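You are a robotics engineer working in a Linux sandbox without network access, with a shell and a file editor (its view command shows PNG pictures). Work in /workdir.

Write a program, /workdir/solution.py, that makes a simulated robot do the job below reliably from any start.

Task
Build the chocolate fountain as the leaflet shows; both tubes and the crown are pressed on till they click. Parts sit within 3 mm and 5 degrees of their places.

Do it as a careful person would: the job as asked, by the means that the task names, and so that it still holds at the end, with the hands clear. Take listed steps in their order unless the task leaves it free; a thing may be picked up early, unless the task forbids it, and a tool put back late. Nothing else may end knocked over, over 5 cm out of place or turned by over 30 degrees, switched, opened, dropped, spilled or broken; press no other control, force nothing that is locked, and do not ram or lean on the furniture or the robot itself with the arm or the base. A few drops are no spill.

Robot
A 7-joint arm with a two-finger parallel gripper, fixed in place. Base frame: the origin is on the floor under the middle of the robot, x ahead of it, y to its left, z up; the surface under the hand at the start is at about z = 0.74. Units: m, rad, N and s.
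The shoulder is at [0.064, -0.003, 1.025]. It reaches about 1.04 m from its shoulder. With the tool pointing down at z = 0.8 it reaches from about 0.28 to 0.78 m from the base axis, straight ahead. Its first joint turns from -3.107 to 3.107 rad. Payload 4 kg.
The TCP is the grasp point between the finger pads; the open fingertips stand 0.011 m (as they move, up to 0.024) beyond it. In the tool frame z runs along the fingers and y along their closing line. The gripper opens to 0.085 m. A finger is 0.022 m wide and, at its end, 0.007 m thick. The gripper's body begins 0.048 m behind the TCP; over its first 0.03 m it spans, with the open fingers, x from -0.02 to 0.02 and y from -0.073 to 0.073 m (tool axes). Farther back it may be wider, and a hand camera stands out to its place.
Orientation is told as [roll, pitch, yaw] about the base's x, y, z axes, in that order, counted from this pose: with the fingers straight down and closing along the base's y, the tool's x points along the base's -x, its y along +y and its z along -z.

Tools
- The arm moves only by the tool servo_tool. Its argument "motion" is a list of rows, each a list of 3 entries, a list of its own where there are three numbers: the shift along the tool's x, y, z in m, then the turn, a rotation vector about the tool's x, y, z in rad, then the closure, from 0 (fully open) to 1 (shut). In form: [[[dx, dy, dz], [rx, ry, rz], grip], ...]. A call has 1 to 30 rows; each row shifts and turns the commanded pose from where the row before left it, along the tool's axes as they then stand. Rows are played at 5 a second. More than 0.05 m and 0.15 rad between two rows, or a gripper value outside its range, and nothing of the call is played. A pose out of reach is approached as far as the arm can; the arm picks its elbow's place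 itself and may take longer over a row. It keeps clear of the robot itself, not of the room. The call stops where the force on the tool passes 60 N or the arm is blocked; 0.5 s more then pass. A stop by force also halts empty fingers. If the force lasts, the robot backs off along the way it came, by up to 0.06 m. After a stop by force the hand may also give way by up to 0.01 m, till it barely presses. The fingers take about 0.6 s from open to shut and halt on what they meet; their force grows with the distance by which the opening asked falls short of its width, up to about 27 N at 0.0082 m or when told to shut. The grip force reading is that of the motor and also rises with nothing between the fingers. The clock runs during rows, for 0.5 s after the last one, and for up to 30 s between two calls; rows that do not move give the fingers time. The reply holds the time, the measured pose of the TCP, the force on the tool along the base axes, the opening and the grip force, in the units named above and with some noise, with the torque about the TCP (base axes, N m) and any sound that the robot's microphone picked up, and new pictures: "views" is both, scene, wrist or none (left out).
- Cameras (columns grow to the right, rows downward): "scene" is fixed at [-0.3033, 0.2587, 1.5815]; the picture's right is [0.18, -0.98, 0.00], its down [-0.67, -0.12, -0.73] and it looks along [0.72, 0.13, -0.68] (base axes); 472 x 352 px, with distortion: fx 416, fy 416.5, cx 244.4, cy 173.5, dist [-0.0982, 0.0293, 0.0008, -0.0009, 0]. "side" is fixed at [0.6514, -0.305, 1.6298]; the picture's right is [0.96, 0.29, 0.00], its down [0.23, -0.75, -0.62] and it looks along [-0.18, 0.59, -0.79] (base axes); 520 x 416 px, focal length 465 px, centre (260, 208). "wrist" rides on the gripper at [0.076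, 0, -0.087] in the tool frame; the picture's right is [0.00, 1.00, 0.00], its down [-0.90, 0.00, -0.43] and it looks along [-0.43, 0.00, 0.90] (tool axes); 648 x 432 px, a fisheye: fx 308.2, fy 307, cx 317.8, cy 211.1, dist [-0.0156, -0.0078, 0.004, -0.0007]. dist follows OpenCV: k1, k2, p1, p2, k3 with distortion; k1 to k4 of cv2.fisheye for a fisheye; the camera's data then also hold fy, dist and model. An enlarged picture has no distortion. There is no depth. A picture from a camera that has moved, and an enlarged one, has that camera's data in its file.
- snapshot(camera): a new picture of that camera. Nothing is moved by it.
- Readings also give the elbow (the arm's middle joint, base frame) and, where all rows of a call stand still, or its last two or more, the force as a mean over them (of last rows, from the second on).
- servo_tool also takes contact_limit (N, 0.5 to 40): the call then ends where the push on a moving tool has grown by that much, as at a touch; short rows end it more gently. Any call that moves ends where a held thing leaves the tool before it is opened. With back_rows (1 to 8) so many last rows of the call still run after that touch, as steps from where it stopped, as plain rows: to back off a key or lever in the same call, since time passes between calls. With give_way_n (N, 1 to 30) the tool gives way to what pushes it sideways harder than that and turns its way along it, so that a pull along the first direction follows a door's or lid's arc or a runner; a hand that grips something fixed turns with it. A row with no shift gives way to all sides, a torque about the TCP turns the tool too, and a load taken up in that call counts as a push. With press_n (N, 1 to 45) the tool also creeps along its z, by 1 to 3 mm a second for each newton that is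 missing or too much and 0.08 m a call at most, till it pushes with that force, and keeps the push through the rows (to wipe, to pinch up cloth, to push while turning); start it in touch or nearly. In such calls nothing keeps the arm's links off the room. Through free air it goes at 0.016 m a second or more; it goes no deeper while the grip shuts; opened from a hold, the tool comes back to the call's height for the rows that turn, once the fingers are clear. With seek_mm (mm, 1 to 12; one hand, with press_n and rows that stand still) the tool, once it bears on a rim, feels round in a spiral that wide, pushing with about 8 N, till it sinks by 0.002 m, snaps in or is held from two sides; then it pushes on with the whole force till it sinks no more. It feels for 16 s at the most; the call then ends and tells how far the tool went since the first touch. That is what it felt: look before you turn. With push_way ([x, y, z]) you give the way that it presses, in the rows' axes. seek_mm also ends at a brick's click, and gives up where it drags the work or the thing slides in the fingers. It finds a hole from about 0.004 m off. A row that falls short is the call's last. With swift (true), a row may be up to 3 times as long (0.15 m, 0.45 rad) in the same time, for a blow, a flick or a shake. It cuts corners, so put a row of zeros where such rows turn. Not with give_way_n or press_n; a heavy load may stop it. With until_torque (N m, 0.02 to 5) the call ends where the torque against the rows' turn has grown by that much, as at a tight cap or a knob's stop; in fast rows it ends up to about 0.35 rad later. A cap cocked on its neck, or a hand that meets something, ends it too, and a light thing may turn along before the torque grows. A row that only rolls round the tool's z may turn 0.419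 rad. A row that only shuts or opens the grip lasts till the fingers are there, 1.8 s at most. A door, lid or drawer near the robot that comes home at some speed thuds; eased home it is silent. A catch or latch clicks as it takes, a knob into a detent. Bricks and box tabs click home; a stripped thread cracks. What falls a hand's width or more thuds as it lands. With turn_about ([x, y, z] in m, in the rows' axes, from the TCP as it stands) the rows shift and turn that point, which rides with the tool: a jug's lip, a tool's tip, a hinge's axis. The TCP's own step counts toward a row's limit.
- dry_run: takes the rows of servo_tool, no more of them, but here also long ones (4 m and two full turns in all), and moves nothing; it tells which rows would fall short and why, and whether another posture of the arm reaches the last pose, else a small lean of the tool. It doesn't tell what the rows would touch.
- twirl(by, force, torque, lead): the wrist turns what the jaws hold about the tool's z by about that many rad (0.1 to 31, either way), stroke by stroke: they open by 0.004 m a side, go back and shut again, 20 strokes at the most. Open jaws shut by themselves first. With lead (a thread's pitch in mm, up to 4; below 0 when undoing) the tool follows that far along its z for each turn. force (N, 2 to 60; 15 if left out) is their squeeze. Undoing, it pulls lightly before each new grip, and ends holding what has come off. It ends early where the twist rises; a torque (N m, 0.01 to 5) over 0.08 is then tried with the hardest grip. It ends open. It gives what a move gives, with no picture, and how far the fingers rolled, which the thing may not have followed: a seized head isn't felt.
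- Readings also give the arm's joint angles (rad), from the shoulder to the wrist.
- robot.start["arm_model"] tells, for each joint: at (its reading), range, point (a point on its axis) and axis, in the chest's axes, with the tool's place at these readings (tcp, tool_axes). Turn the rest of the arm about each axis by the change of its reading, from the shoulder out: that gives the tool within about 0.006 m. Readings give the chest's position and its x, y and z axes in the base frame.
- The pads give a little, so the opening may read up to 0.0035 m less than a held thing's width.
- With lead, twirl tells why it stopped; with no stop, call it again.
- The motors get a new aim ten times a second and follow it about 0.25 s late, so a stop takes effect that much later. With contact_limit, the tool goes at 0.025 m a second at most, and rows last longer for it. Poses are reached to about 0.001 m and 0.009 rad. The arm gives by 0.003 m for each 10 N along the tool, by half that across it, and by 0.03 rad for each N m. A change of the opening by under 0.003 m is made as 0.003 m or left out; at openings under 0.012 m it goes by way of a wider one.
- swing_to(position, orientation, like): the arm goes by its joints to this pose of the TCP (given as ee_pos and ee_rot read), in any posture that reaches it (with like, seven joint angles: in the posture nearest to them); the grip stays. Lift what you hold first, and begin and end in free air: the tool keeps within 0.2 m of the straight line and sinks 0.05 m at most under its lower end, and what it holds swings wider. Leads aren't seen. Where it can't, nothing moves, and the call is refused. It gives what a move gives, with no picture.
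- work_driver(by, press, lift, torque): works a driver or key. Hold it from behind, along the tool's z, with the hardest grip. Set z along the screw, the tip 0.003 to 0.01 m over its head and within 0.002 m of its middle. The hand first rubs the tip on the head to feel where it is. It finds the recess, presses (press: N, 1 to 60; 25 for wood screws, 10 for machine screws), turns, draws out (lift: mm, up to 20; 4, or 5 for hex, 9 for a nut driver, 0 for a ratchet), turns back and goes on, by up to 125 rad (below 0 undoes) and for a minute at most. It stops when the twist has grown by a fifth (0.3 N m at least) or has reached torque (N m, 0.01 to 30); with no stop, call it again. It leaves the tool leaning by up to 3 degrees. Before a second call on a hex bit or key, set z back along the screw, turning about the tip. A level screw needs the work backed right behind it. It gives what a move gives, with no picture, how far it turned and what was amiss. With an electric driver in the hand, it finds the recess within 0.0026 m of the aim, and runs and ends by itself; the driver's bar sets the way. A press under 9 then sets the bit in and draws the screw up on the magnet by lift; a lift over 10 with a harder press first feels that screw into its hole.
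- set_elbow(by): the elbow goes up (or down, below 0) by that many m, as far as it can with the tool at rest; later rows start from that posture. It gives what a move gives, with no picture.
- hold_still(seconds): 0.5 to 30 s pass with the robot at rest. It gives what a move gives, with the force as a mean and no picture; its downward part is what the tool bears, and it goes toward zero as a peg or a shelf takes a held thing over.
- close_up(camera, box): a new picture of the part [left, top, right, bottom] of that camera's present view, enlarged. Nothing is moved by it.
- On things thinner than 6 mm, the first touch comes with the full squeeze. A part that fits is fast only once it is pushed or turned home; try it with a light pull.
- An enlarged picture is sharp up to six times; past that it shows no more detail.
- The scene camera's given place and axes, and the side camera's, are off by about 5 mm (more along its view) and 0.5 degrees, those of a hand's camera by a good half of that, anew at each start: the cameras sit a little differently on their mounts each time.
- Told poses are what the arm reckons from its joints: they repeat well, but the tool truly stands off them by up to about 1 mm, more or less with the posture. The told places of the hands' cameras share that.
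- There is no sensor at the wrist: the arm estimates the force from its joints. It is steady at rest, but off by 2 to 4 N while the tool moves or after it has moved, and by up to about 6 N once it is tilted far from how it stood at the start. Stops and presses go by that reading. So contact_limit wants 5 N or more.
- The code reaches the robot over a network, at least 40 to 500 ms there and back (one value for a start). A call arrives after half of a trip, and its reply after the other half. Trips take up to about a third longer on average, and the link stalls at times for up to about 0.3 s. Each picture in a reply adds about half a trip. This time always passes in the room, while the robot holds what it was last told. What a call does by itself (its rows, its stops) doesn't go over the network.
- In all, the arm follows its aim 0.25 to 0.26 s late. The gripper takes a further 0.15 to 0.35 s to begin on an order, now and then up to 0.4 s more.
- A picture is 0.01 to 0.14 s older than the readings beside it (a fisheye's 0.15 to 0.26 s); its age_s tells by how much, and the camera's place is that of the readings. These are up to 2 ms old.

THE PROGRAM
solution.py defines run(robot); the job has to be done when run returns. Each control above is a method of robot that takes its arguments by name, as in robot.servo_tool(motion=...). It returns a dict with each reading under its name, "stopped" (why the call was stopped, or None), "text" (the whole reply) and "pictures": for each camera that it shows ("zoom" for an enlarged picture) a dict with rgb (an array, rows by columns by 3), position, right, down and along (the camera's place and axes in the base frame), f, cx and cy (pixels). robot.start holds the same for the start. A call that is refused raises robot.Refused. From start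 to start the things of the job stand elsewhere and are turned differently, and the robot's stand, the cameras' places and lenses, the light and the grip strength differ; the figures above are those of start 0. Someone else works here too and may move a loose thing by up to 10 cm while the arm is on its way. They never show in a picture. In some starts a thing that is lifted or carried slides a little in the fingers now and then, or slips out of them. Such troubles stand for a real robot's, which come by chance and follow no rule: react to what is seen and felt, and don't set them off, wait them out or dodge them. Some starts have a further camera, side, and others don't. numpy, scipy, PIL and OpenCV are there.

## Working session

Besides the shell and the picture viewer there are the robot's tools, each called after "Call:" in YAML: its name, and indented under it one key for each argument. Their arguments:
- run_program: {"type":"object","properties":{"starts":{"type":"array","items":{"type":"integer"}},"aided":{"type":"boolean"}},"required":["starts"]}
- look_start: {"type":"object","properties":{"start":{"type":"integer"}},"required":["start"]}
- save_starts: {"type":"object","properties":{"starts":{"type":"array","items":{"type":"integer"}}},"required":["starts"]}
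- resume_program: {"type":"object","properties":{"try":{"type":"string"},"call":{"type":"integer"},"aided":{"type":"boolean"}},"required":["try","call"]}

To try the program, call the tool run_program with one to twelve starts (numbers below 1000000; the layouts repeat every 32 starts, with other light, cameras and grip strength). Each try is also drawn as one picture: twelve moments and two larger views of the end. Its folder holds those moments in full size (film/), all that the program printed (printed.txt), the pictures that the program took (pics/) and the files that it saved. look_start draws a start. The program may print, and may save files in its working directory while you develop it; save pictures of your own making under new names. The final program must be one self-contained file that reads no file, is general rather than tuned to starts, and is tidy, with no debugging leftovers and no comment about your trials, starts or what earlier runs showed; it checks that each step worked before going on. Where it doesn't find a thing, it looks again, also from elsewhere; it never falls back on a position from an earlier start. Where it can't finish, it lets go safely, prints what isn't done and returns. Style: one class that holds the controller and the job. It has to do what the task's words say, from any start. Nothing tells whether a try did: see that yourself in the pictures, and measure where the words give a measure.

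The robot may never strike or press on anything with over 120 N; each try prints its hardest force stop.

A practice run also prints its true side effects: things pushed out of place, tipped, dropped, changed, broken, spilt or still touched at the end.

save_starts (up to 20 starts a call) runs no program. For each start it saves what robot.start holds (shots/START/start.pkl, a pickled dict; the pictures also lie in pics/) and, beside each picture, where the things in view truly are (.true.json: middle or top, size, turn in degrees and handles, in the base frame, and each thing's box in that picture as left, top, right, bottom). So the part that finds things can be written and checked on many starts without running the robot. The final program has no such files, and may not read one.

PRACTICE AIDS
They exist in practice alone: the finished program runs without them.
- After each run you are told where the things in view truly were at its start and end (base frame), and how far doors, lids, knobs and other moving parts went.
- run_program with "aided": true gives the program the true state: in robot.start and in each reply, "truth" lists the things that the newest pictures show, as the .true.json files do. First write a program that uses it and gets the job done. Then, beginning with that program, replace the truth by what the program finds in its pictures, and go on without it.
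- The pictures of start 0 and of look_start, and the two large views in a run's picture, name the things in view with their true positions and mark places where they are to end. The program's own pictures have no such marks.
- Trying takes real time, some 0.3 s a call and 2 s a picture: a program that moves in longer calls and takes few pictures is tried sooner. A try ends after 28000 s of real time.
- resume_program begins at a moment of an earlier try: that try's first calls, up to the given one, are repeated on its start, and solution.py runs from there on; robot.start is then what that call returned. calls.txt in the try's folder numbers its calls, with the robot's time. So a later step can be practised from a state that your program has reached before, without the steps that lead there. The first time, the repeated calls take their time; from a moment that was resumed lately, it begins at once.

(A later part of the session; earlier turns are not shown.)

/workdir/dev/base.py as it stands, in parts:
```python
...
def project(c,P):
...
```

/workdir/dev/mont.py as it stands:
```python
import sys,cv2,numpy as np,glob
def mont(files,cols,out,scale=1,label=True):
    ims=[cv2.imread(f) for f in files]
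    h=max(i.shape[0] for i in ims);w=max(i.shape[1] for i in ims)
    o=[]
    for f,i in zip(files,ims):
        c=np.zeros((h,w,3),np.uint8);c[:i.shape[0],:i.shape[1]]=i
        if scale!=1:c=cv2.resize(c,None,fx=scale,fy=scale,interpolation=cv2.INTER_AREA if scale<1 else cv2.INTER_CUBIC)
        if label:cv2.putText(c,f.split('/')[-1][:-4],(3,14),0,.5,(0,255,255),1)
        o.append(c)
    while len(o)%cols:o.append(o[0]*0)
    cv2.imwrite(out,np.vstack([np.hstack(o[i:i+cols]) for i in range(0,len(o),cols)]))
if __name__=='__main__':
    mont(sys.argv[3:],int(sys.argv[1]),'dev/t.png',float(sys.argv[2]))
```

View /workdir/dev/t1.png

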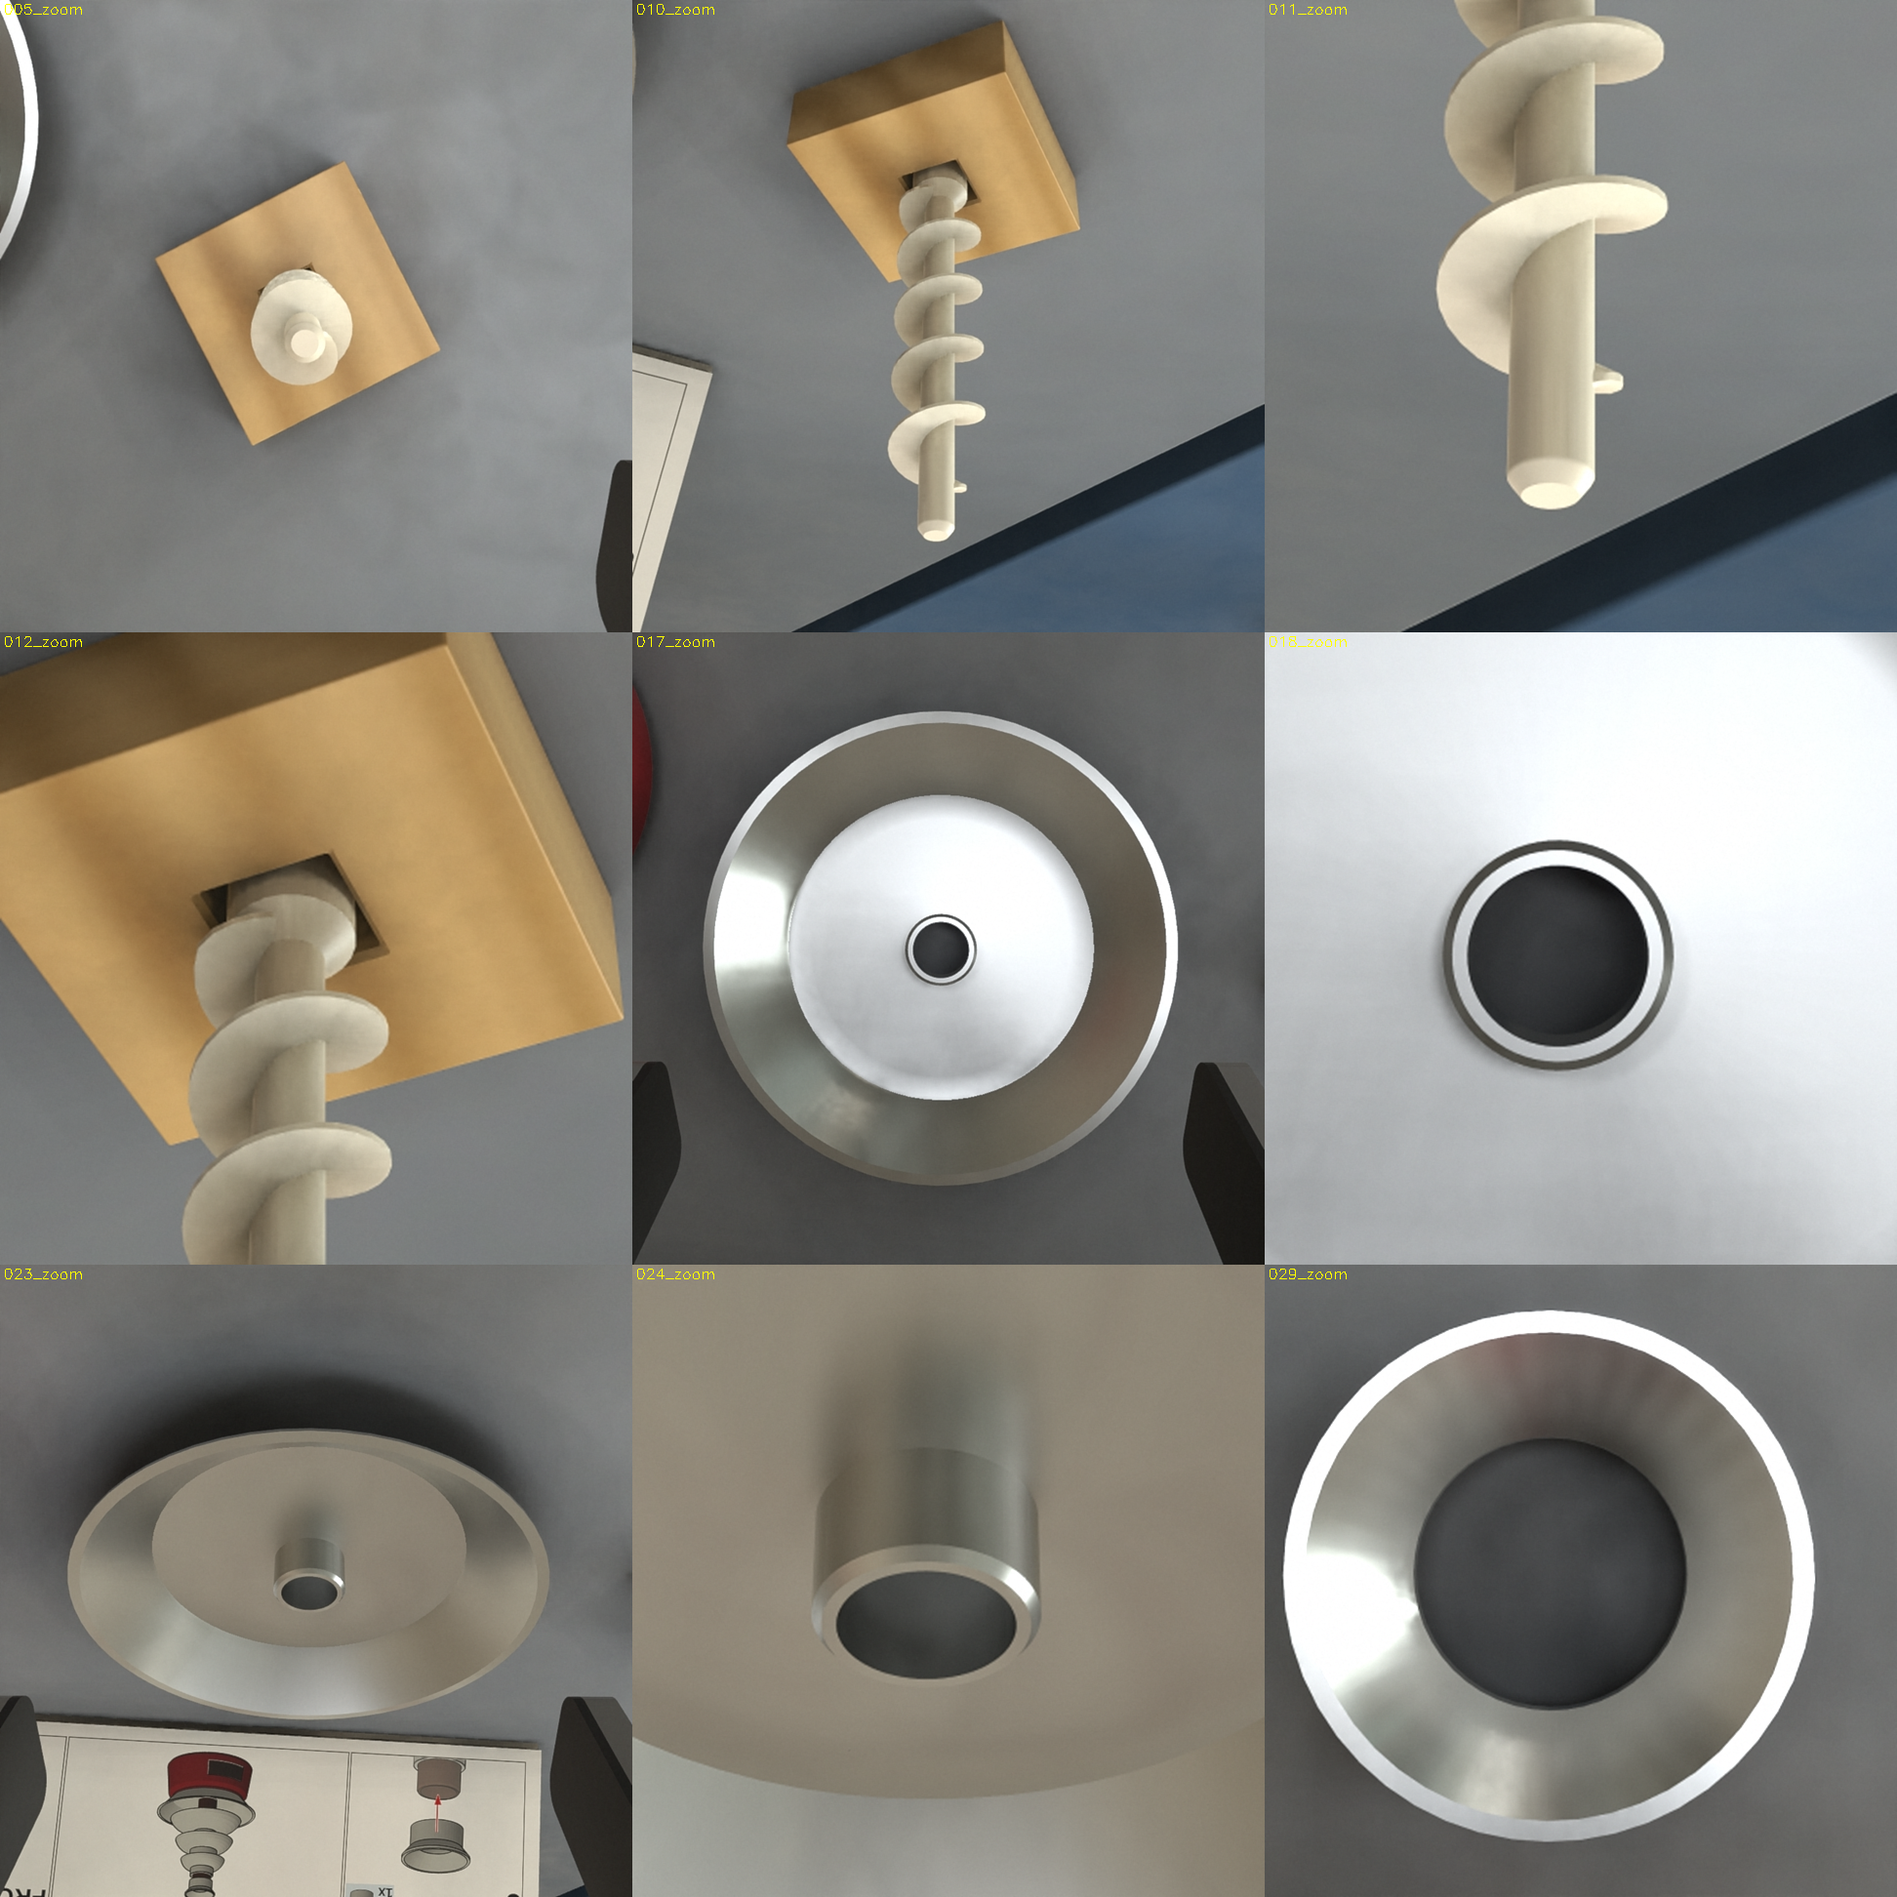

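View /workdir/dev/t2.png

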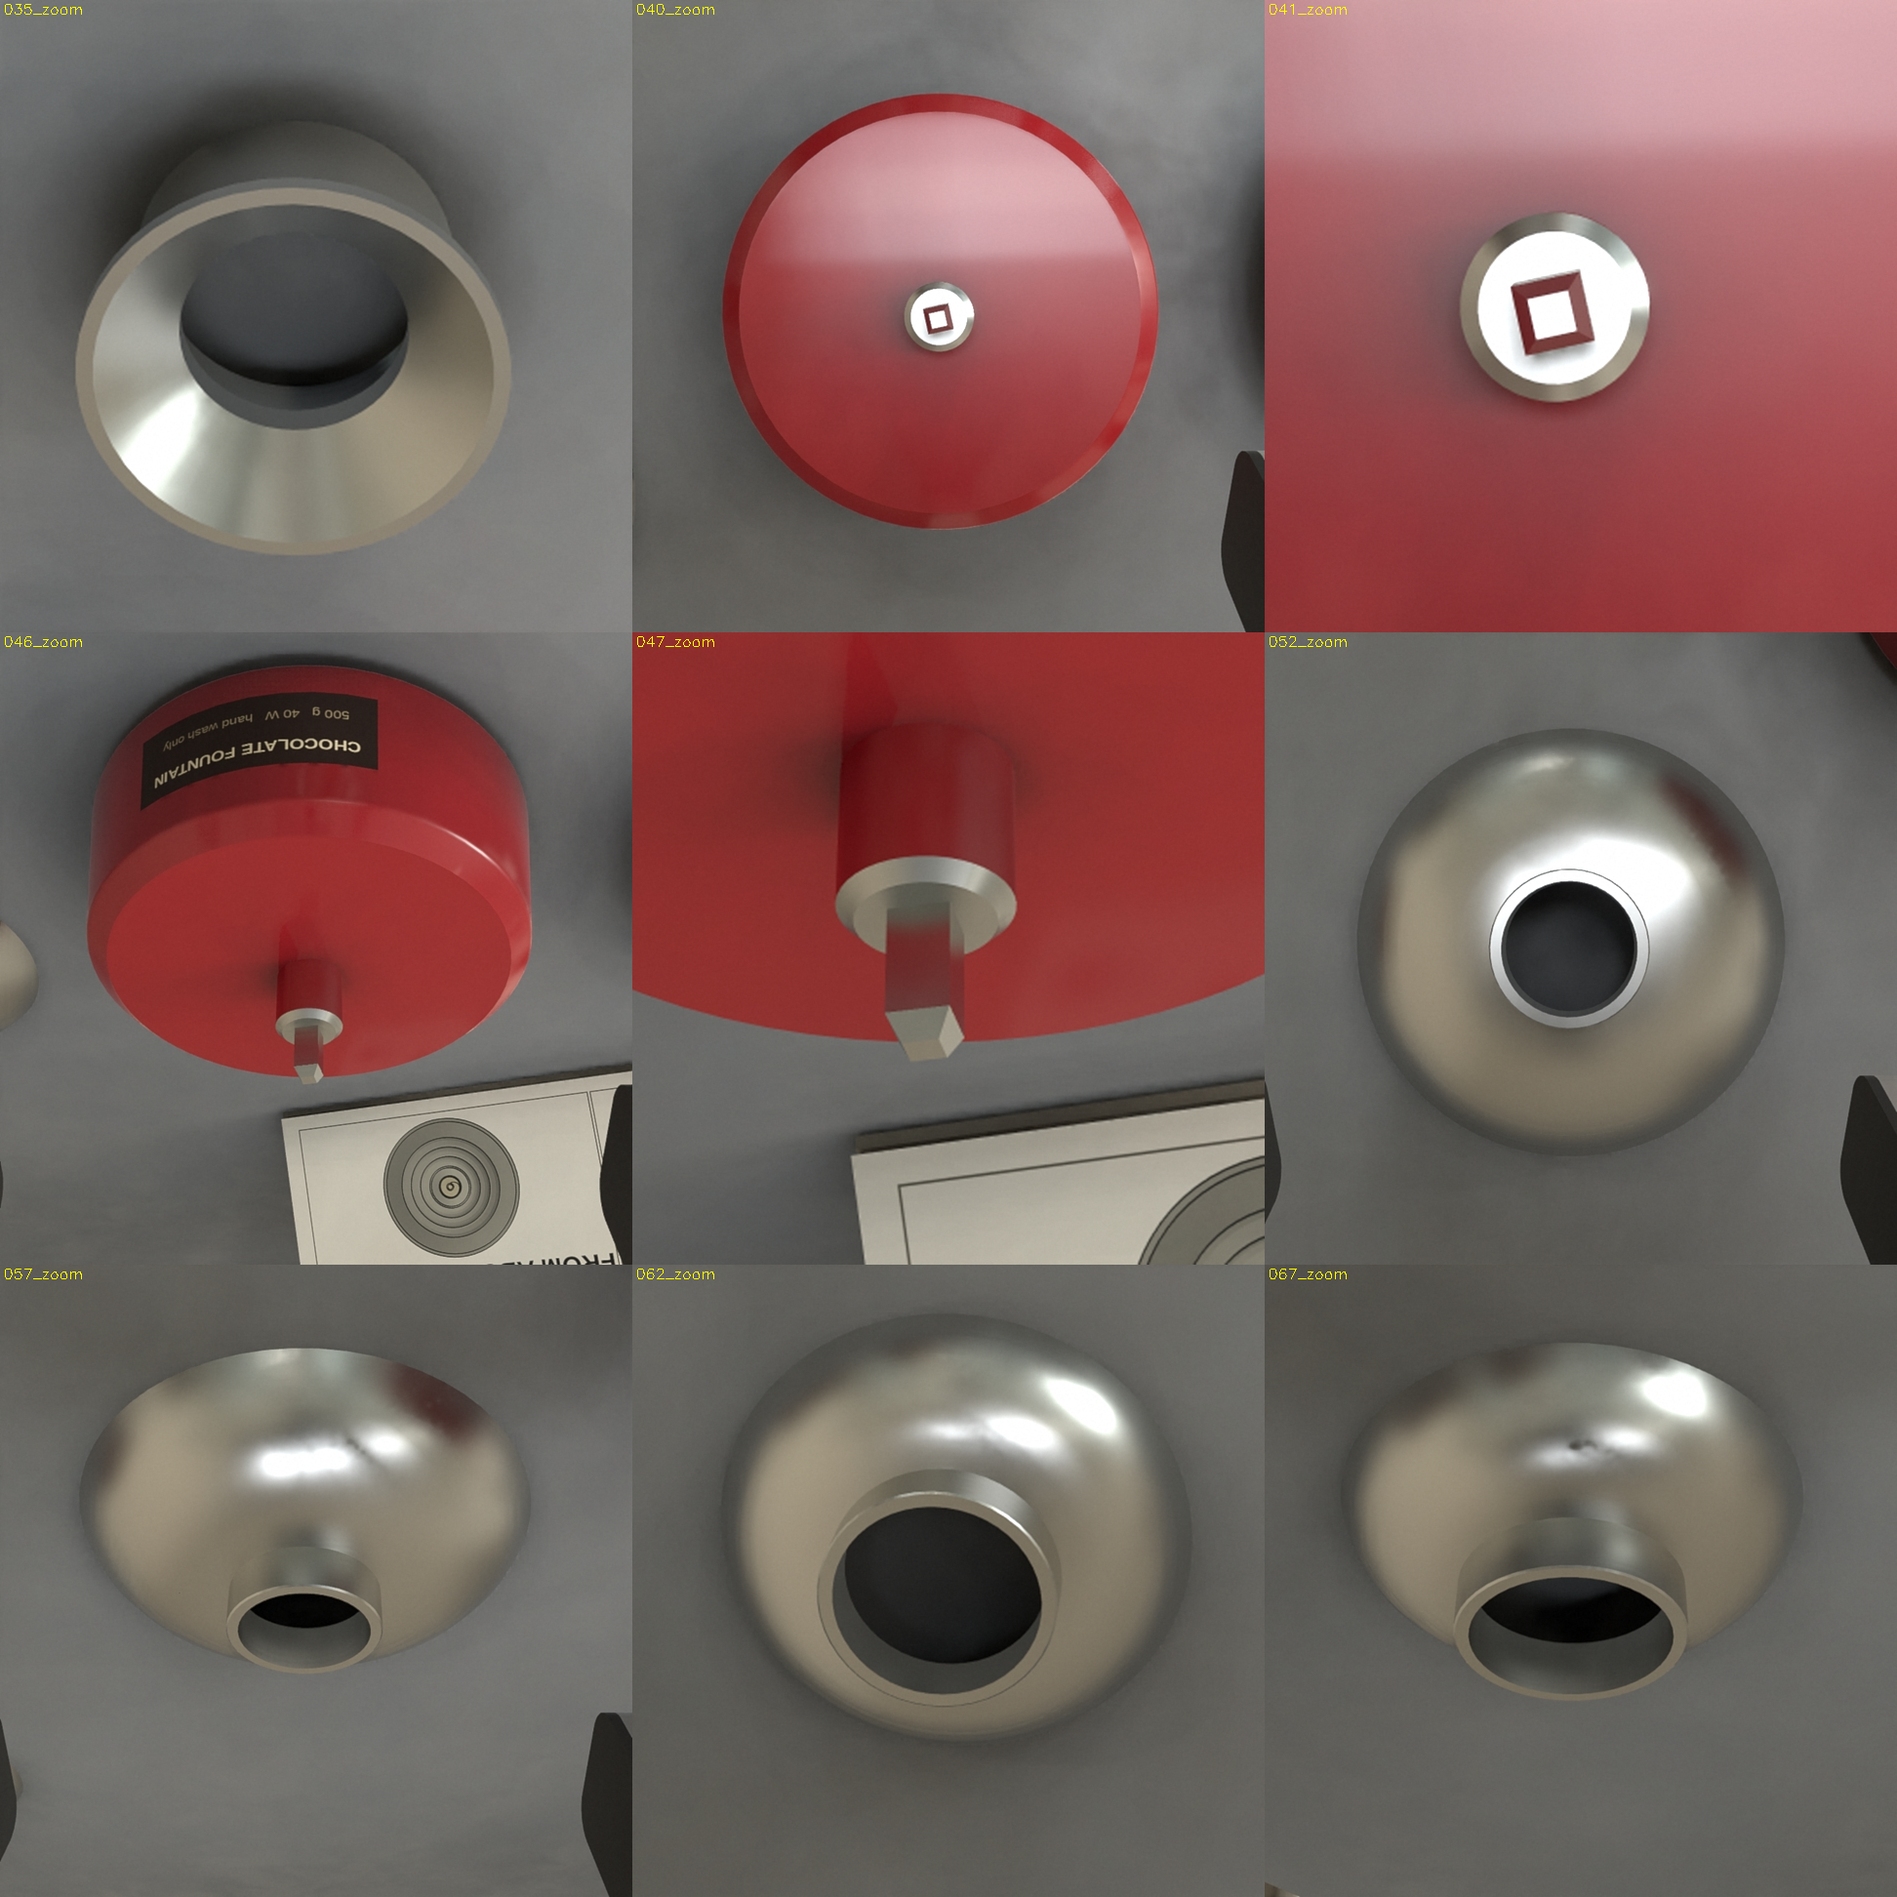

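View /workdir/dev/t.png

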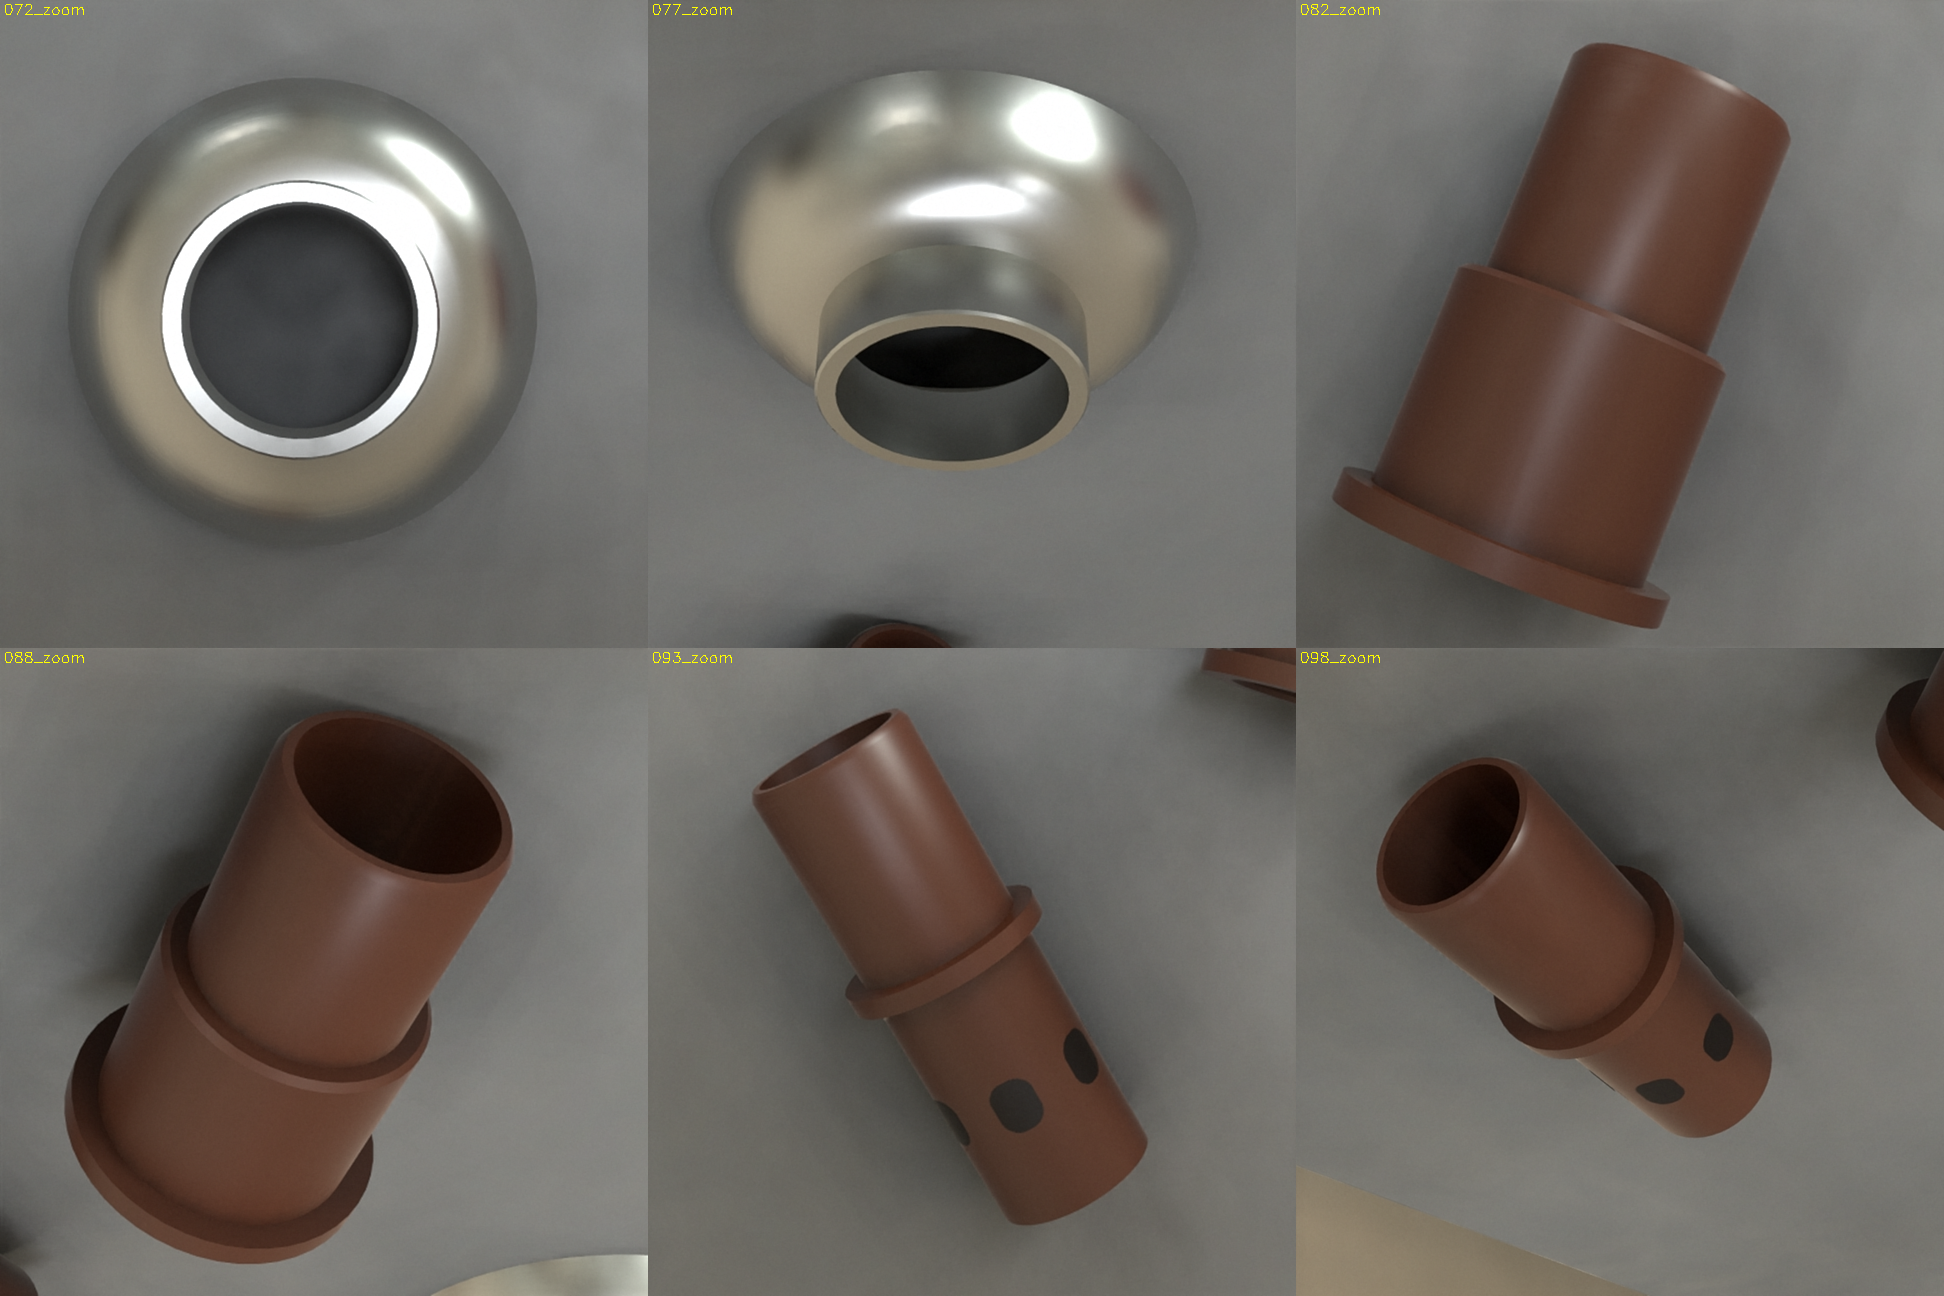

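```bash
cd /workdir; for i in 017 018 062 093; do cat runs/005_start14/pics/${i}_zoom.json; echo; done; ls runs/005_start14/pics | head -20; cat runs/005_start14/pics/015_wrist.json runs/005_start14/pics/016_wrist.json; echo; head -20 runs/005_start14/calls.txt; ls runs/005_start14
```

```text
{"position": [0.2506, 0.4434, 1.0334], "right": [-0.9195, 0.3929, 0.0036], "down": [0.3928, 0.9191, 0.032], "along": [0.0092, 0.0309, -0.9995], "f": 753.4, "cx": 327.9, "cy": 318.0, "age_s": 0.242}
{"position": [0.2506, 0.4434, 1.0335], "right": [-0.9196, 0.3929, 0.0035], "down": [0.3928, 0.9191, 0.0323], "along": [0.0094, 0.0312, -0.9995], "f": 2417.3, "cx": 337.9, "cy": 308.7, "age_s": 0.236}
{"position": [0.6262, 0.1492, 1.0889], "right": [-0.2771, 0.9605, 0.0247], "down": [0.8923, 0.2477, 0.3776], "along": [0.3566, 0.1266, -0.9257], "f": 1829.0, "cx": 646.6, "cy": 218.8, "age_s": 0.239}
{"position": [0.6286, 0.0011, 1.0904], "right": [-0.0065, 0.9999, 0.0086], "down": [0.9602, 0.0039, 0.2793], "along": [0.2792, 0.01, -0.9602], "f": 1766.6, "cx": 446.1, "cy": 376.4, "age_s": 0.225}
000_scene.json
000_scene.png
000_side.json
000_side.png
000_wrist.json
000_wrist.png
003_wrist.json
003_wrist.png
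005_zoom.json
005_zoom.png
008_wrist.json
008_wrist.png
010_zoom.json
010_zoom.png
011_zoom.json
011_zoom.png
012_zoom.json
012_zoom.png
016_wrist.json
016_wrist.png
{"position": [0.2505, 0.4437, 1.0331], "right": [-0.9198, 0.3924, 0.0035], "down": [0.3923, 0.9193, 0.0304], "along": [0.0087, 0.0294, -0.9996], "f": 308.2, "cx": 317.8, "cy": 211.1, "fy": 307.0, "dist": [-0.0156, -0.0078, 0.004, -0.0007], "model": "fisheye", "age_s": 0.252}
1 0.9 s servo_tool
2 4.7 s servo_tool
3 5.8 s servo_tool
4 6.4 s close_up
5 7.8 s servo_tool
6 10.4 s servo_tool
7 11.7 s servo_tool
8 12.3 s close_up
9 12.8 s close_up
10 13.4 s close_up
11 14.9 s servo_tool
12 17.4 s servo_tool
13 18.7 s servo_tool
14 19.3 s close_up
15 19.9 s close_up
16 21.5 s servo_tool
17 24.8 s servo_tool
18 27.6 s servo_tool
19 28.1 s close_up
20 28.9 s close_up
calls.txt
film
film.png
pics
printed.txt
solution.pycat: runs/005_start14/pics/015_wrist.json: No such file or directory
```

```bash
cd /workdir; cat > dev/geo.py <<'E'
import json,cv2,numpy as np,sys
sys.path.insert(0,'/workdir/dev')
from base import project
from scipy.spatial.transform import Rotation as Rot
from scipy.optimize import least_squares
from scipy.ndimage import map_coordinates
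def load(p):
    c=json.load(open(p+'.json'))
    for k in('position','right','down','along'): c[k]=np.array(c[k])
    c['rgb']=cv2.imread(p+'.png')[:,:,::-1].copy(); return c
def hidden(prof,P,C):
    a=prof;b=np.roll(prof,-1,0)
    D=C-P
    A=(b[:,1]-a[:,1])[None];Bq=-(b[:,0]-a[:,0])[None];c=A*a[:,0]+Bq*a[:,1]
    k0=c-Bq*P[:,2:3];k1=-Bq*D[:,2:3]
    qa=A*A*(D[:,:2]**2).sum(1)[:,None]-k1*k1;qb=A*A*(P[:,:2]*D[:,:2]).sum(1)[:,None]-k0*k1;qc=A*A*(P[:,:2]**2).sum(1)[:,None]-k0*k0
    disc=qb*qb-qa*qc; ok=(disc>=0)|(np.abs(A)<1e-9); sq=np.sqrt(np.maximum(disc,0))*(np.abs(A)>=1e-9)
    out=np.zeros(len(P),bool); e=b-a; L2=(e**2).sum(1)+1e-18
    for s in(-1,1):
        with np.errstate(all='ignore'): t=(-qb+s*sq)/qa
        t=np.nan_to_num(t,posinf=9,neginf=9)
        r=np.hypot(P[:,0:1]+t*D[:,0:1],P[:,1:2]+t*D[:,1:2]);z=P[:,2:3]+t*D[:,2:3]
        u=((r-a[:,0])*e[:,0]+(z-a[:,1])*e[:,1])/L2
        d=np.abs(A*r+Bq*z-c)/np.sqrt(L2)
        out|=(ok&(t>0)&(t<1)&(u>=0)&(u<=1)&(d<1e-6)&(r>1e-5)).any(1)
    return out
def samples(prof,sharp,C,n=72):
    """profile counter-clockwise in (r,z)"""
    e=np.roll(prof,-1,0)-prof; L=np.hypot(*e.T)+1e-12; N=np.c_[e[:,1],-e[:,0]]/L[:,None]
    VN=N+np.roll(N,1,0); VN/=np.hypot(*VN.T)[:,None]+1e-12
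    P=[];T=[];O=[];I=[]
    ph=np.arange(n)*2*np.pi/n; cs,sn=np.cos(ph),np.sin(ph)
    for i in sharp:
        P.append(np.c_[prof[i,0]*cs,prof[i,0]*sn,np.full(n,prof[i,1])]);T.append(np.c_[-sn,cs,0*cs]);O.append(np.c_[VN[i,0]*cs,VN[i,0]*sn,np.full(n,VN[i,1])]);I+=[i]*n
    rho=np.hypot(C[0],C[1]);p0=np.arctan2(C[1],C[0])
    for i in range(len(prof)):
        if N[i,0]<.05: continue
        m=6; u=(np.arange(m)+.5)/m; q=prof[i]+u[:,None]*e[i]
        k=(prof[i,0]-N[i,1]*(C[2]-prof[i,1])/N[i,0])/rho
        for s in(-1,1):
            f=p0+s*np.arccos(np.clip(k,-1,1));c,sn_=np.cos(f),np.sin(f)
            P.append(np.c_[q[:,0]*c,q[:,0]*sn_,q[:,1]]);T.append(np.tile([e[i,0]*c/L[i],e[i,0]*sn_/L[i],e[i,1]/L[i]],(m,1)))
            O.append(np.tile([N[i,0]*c,N[i,0]*sn_,N[i,1]],(m,1))*(1 if abs(k)<1 and L[i]>.003 else -1));I+=[100+i]*m
    return np.vstack(P),np.vstack(T),np.vstack(O),np.array(I)
E
cat > dev/meas.py <<'E'
import sys; sys.path.insert(0,'dev')
from geo import *
D='runs/005_start14/pics/%03d_zoom'
# name: params, profile fn, sharp, pose, pics
def dome(R,r,z0,z1,n=4):
    return [(R-(R-r)*t, z0+(z1-z0)*(1-(1-t)**2)) for t in np.linspace(0,1,n+1)[1:-1]]
M={}
M['base']=(dict(rt=67,zs=52,zt=60,rh=9.5,zh=77.5,rh2=7.5,zh2=80),lambda q:[(0,0),(75,0),(75,q['zs']),(q['rt'],q['zt']),(q['rh'],q['zt']),(q['rh'],q['zh']),(q['rh2'],q['zh2']),(0,q['zh2'])],[2,3,5,6],[.4,.316,.74],None,[40,41,46,47])
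M['basin']=(dict(ri=82,rf=60,zf=3,rc=13.2,zc=18.5,rc2=12,zc2=20,rb=10.3),lambda q:[(q['rb'],0),(62,0),(86,26),(86,28),(q['ri'],28),(q['rf'],q['zf']),(q['rc'],q['zf']),(q['rc'],q['zc']),(q['rc2'],q['zc2']),(q['rb'],q['zc2'])],[3,4,5,6,7,8,9],[.255,.453,.74],None,[17,18,23,24])
M['crown']=(dict(ri=24,rb=14,zb=14,ro=18.5,zo=12,zl=22.5),lambda q:[(16,0),(q['ro'],0),(q['ro'],q['zo']),(26,q['zl']),(26,24),(q['ri'],24),(q['rb'],q['zb']),(q['rb'],10),(16,10)],[1,3,4,5,6],[.279,.223,.74],None,[29,35])
for n,R,H,ro,ri,c,p in(('large',62,34,20.3,17.3,[.575,.235,.74],[52,57]),('medium',50,31,24,21,[.791,.141,.74],[62,67]),('small',38,28,20.3,17.3,[.471,.061,.74],[72,77])):
    M[n]=(dict(ro=ro,ri=ri,zo=H-12,zi=H-15),lambda q,R=R,H=H:[(R-1,0),(R,0)]+dome(R,q['ro'],0,q['zo'])+[(q['ro'],q['zo']),(q['ro'],H-.4),(q['ro']-.4,H),(q['ri'],H),(q['ri'],q['zi'])],[1,5,6,8,9],c,None,p)
M['stepped']=(dict(zf=4,r1=19.6,z1=37,r2=16,z2=38,r3=15,ri=13.8,z3=68.5),lambda q:[(16,0),(24,0),(24,q['zf']),(q['r1'],q['zf']),(q['r1'],q['z1']),(q['r1']-1,q['z2']),(q['r2'],q['z2']),(q['r2'],q['z3']),(q['r3'],70),(q['ri'],70),(q['ri'],20),(16,20)],[1,2,3,4,6,9],[.629,.06,.76],(165,97,.035),[82,88])
M['long']=(dict(r=16,z1=54,z2=58,r3=15,ri=13.8,z3=96.5),lambda q:[(q['ri'],0),(q['r'],0),(q['r'],q['z1']),(20.5,q['z1']),(20.5,q['z2']),(q['r'],q['z2']),(q['r'],q['z3']),(q['r3'],98),(q['ri'],98)],[1,3,4,5,8],[.715,-.018,.76],(28,86,.049),[93,98])
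cams={i:load(D%i) for m in M.values() for i in m[5]}
for c in cams.values(): c['f32']=cv2.GaussianBlur(c['rgb'].astype(np.float32),(0,0),1.0)
def axisR(az,tilt): return Rot.from_euler('ZY',[az,tilt],degrees=True).as_matrix()
def camfix(c,x):
    Rc=np.c_[c['right'],c['down'],c['along']]; R2=Rc@Rot.from_rotvec(x[3:6]*1e-3*3).as_matrix()
    d=dict(c);d['position']=c['position']+Rc@x[:3]*1e-3;d['right'],d['down'],d['along']=R2.T;return d
X={}
for n,m in M.items(): X[n]=np.r_[np.zeros(5),list(m[0].values())]
AZ={'stepped':165-1e-9,'long':28}
def geom(n,x,c):
    m=M[n];q=dict(zip(m[0],x[5:]));prof=np.array(m[1](q),float)*1e-3
    o=np.array(m[3])+x[:3]*1e-3;R=np.eye(3)
    if m[4]: R=axisR(AZ[n]+x[3],m[4][1]+x[4]);o=o-R[:,2]*m[4][2]
    C=(c['position']-o)@R
    P,T,O,I=samples(prof,m[2],C)
    return P@R.T+o,T@R.T,(prof,P+O*1e-4,C),I
def draw(xc):
    for n in M:
        for i in M[n][5]:
            c=camfix(cams[i],xc);P,T,h,I=geom(n,X[n],c);v=~hidden(*h);im=c['rgb'][:,:,::-1].copy()
            for u in project(c,P[v]): cv2.circle(im,tuple(int(a*8) for a in u),10,(0,255,0),-1,cv2.LINE_AA,3)
            cv2.imwrite('dev/o_%03d.png'%i,im)
if __name__=='__main__':
    xc=np.zeros(6)
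    # azimuth convention of the tubes by brute force
    for n in AZ:
        best=[]
        for az in range(0,360,3):
            AZ[n]=az;s=0
            for i in M[n][5]:
                c=cams[i];P,T,h,I=geom(n,X[n],c);u=np.clip(project(c,P),0,647).astype(int);px=c['f32'][u[:,1],u[:,0]];s+=np.mean(px[:,0]>1.3*px[:,1])
            best.append((s,az))
        print(n,sorted(best)[-4:]);AZ[n]=max(best)[1]
    print(AZ);draw(xc)
E
python3 dev/meas.py; python3 dev/mont.py 5 .55 dev/o_*.png
```

```text
stepped [(np.float64(1.321138211382114), 165), (np.float64(1.3252032520325203), 171), (np.float64(1.3353658536585367), 168), (np.float64(1.3373983739837398), 162)]
long [(np.float64(1.3431372549019607), 207), (np.float64(1.3504901960784315), 216), (np.float64(1.4142156862745099), 213), (np.float64(1.4240196078431373), 210)]
{'stepped': 162, 'long': 210}
```

View /workdir/dev/t.png

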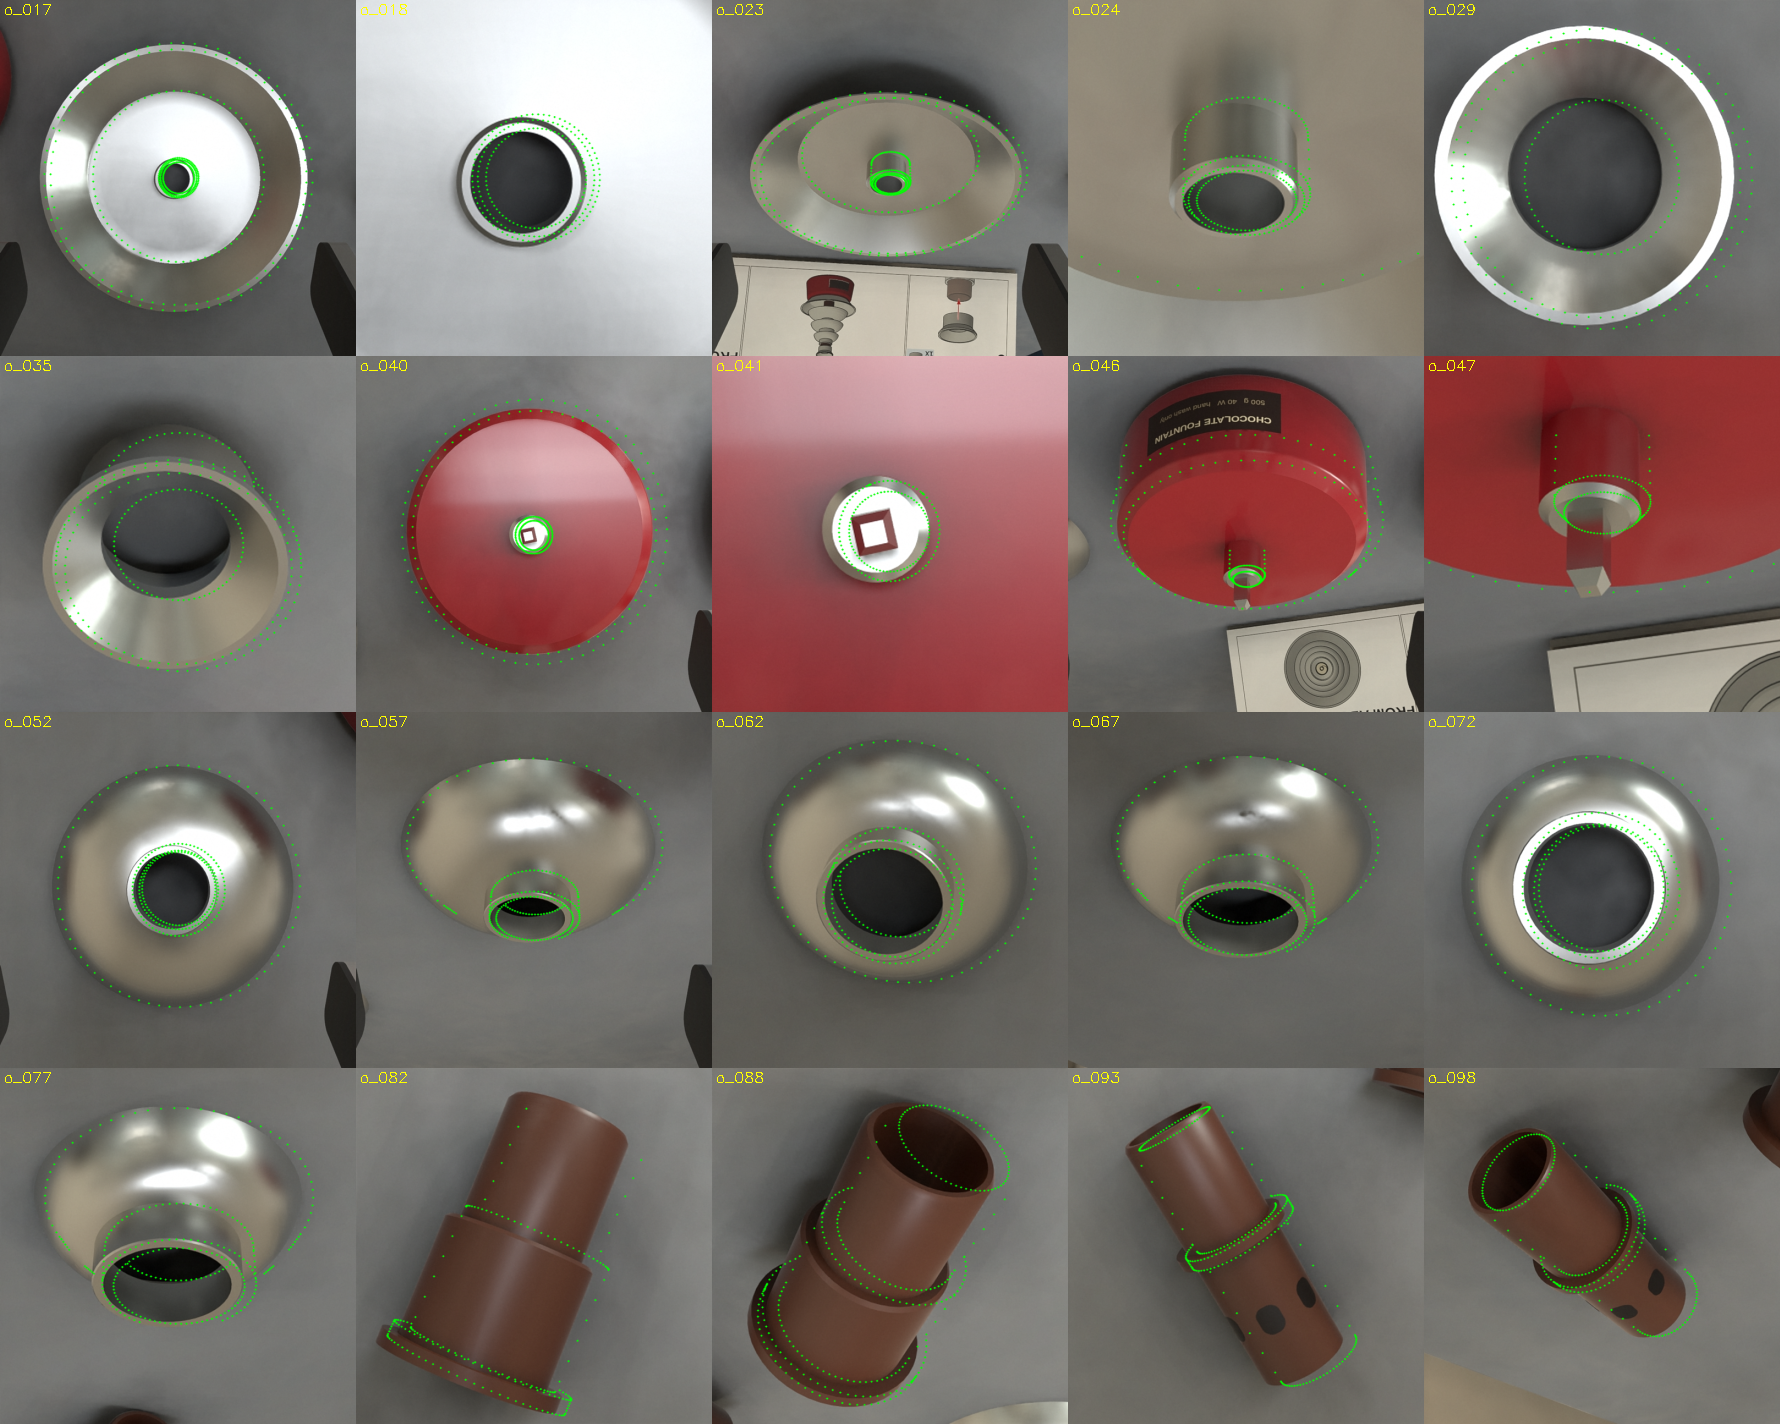

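```bash
cd /workdir; cat > dev/meas2.py <<'E'
import sys; sys.path.insert(0,'dev')
from meas import *
import meas
AZ.update(stepped=165,long=208)
M['base']=(dict(R=72,rt=65,zs=54,zt=62,rh=10,zh=79.5,rh2=8,zh2=82),lambda q:[(0,0),(75,0),(q['R'],q['zs']),(q['rt'],q['zt']),(q['rh'],q['zt']),(q['rh'],q['zh']),(q['rh2'],q['zh2']),(0,q['zh2'])],[2,3,5,6],[.4,.316,.74],None,[40,41,46,47])
X['base']=np.r_[np.zeros(5),list(M['base'][0].values())]
X['stepped'][5:]=[4,20,38,16.5,39,15.5,14.5,68.5]
X['long'][5:]=[16.5,52,56,15.5,14.5,96.5]
X['crown'][5:]=[24,14,14,20,12,22.5]
X0={n:x.copy() for n,x in X.items()}
xc=np.array([3.,0,0,0,0,0]); per={i:np.zeros(6) for i in cams}
def corr(c,P,T,w):
    u=project(c,P);t=project(c,P+T*1e-4)-u;t/=np.linalg.norm(t,axis=1)[:,None]+1e-12;n=np.c_[-t[:,1],t[:,0]]
    s=np.arange(-w,w+.01,.5);q=u[:,None]+s[None,:,None]*n[:,None]
    f=lambda q:np.stack([map_coordinates(c['f32'][:,:,k],[q[...,1],q[...,0]],order=1,mode='nearest') for k in range(3)],-1)
    g=np.linalg.norm(f(q+.7*n[:,None])-f(q-.7*n[:,None]),axis=-1)
    pk=(g>=np.roll(g,1,1))&(g>=np.roll(g,-1,1));pk[:,0]=pk[:,-1]=0
    sc=pk*np.minimum(g,15)*np.exp(-.5*(s/(w*.6))**2);j=sc.argmax(1)
    ok=(g[np.arange(len(g)),j]>3)&(sc.max(1)>0)&(u.min(1)>3)&(u.max(1)<644)
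    return u+s[j][:,None]*n,n,ok
names=list(M)
def pack():return np.r_[xc,np.concatenate([X[n] for n in names]),np.concatenate([per[i][:2] for i in cams])]
def unpack(z):
    k=6;o={}
    for n in names:o[n]=z[k:k+len(X[n])];k+=len(X[n])
    p={}
    for i in cams:p[i]=np.r_[z[k:k+2],0,0,0,0];k+=2
    return z[:6],o,p
for w in (1.6,1.2,1.0,.8,.6,.5,.4,.4):
    obs=[]
    for n in names:
        for i in M[n][5]:
            c=camfix(cams[i],xc+per[i]);P,T,h,I=geom(n,X[n],c);v=~hidden(*h)
            ppm=c['f']/np.linalg.norm(c['position']-P.mean(0))*1e-3
            q,nn,ok=corr(c,P,T,max(2,w*ppm));obs.append((n,i,q,nn,v&ok))
    def res(z):
        xc_,o,p=unpack(z);r=[]
        for n,i,q,nn,ok in obs:
            c=camfix(cams[i],xc_+p[i]);P=geom(n,o[n],c)[0];r.append(((project(c,P)-q)*nn).sum(1)[ok])
        r=np.concatenate(r);r=r/np.sqrt(1+np.abs(r))
        pr=[xc_*.3]+[o[n][:5]*[2,2,1 if M[n][4] else 10,1,1] for n in names]+[(o[n][5:]-X0[n][5:])*.5 for n in names]+[p[i][:2]*5 for i in cams]
        return np.r_[r,np.concatenate(pr)]
    s=least_squares(res,pack(),max_nfev=2,diff_step=None)
    xc,o,per=unpack(s.x);X.update(o);print(w,s.cost,xc.round(2))
for n in names: print(n,X[n][:5].round(2),dict(zip(M[n][0],X[n][5:].round(2).tolist())))
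print({i:per[i][:2].round(2).tolist() for i in per})
for n in M:
    for i in M[n][5]:
        c=camfix(cams[i],xc+per[i]);P,T,h,I=geom(n,X[n],c);v=~hidden(*h);im=c['rgb'][:,:,::-1].copy()
        for u in project(c,P[v]): cv2.circle(im,tuple(int(a*8) for a in u),12,(0,255,0),-1,cv2.LINE_AA,3)
        cv2.imwrite('dev/o_%03d.png'%i,im)
import pickle;pickle.dump((xc,X,per),open('dev/meas.pkl','wb'))
E
time python3 dev/meas2.py; python3 dev/mont.py 4 .65 dev/o_0{24,35,46,47,57,67,77,82,88,93,98,23}.png
```

```text
Traceback (most recent call last):
  File "/workdir/dev/meas2.py", line 43, in <module>
    s=least_squares(res,pack(),max_nfev=2,diff_step=None)
  File "/workdir/dev/meas2.py", line 39, in res
    c=camfix(cams[i],xc_+p[i]);P=geom(n,o[n],c)[0];r.append(((project(c,P)-q)*nn).sum(1)[ok])
                                                              ~~~~~~~~~~~~^~
ValueError: operands could not be broadcast together with shapes (384,2) (396,2) 

real	0m2.551s
user	0m2.777s
sys	0m0.208s
```

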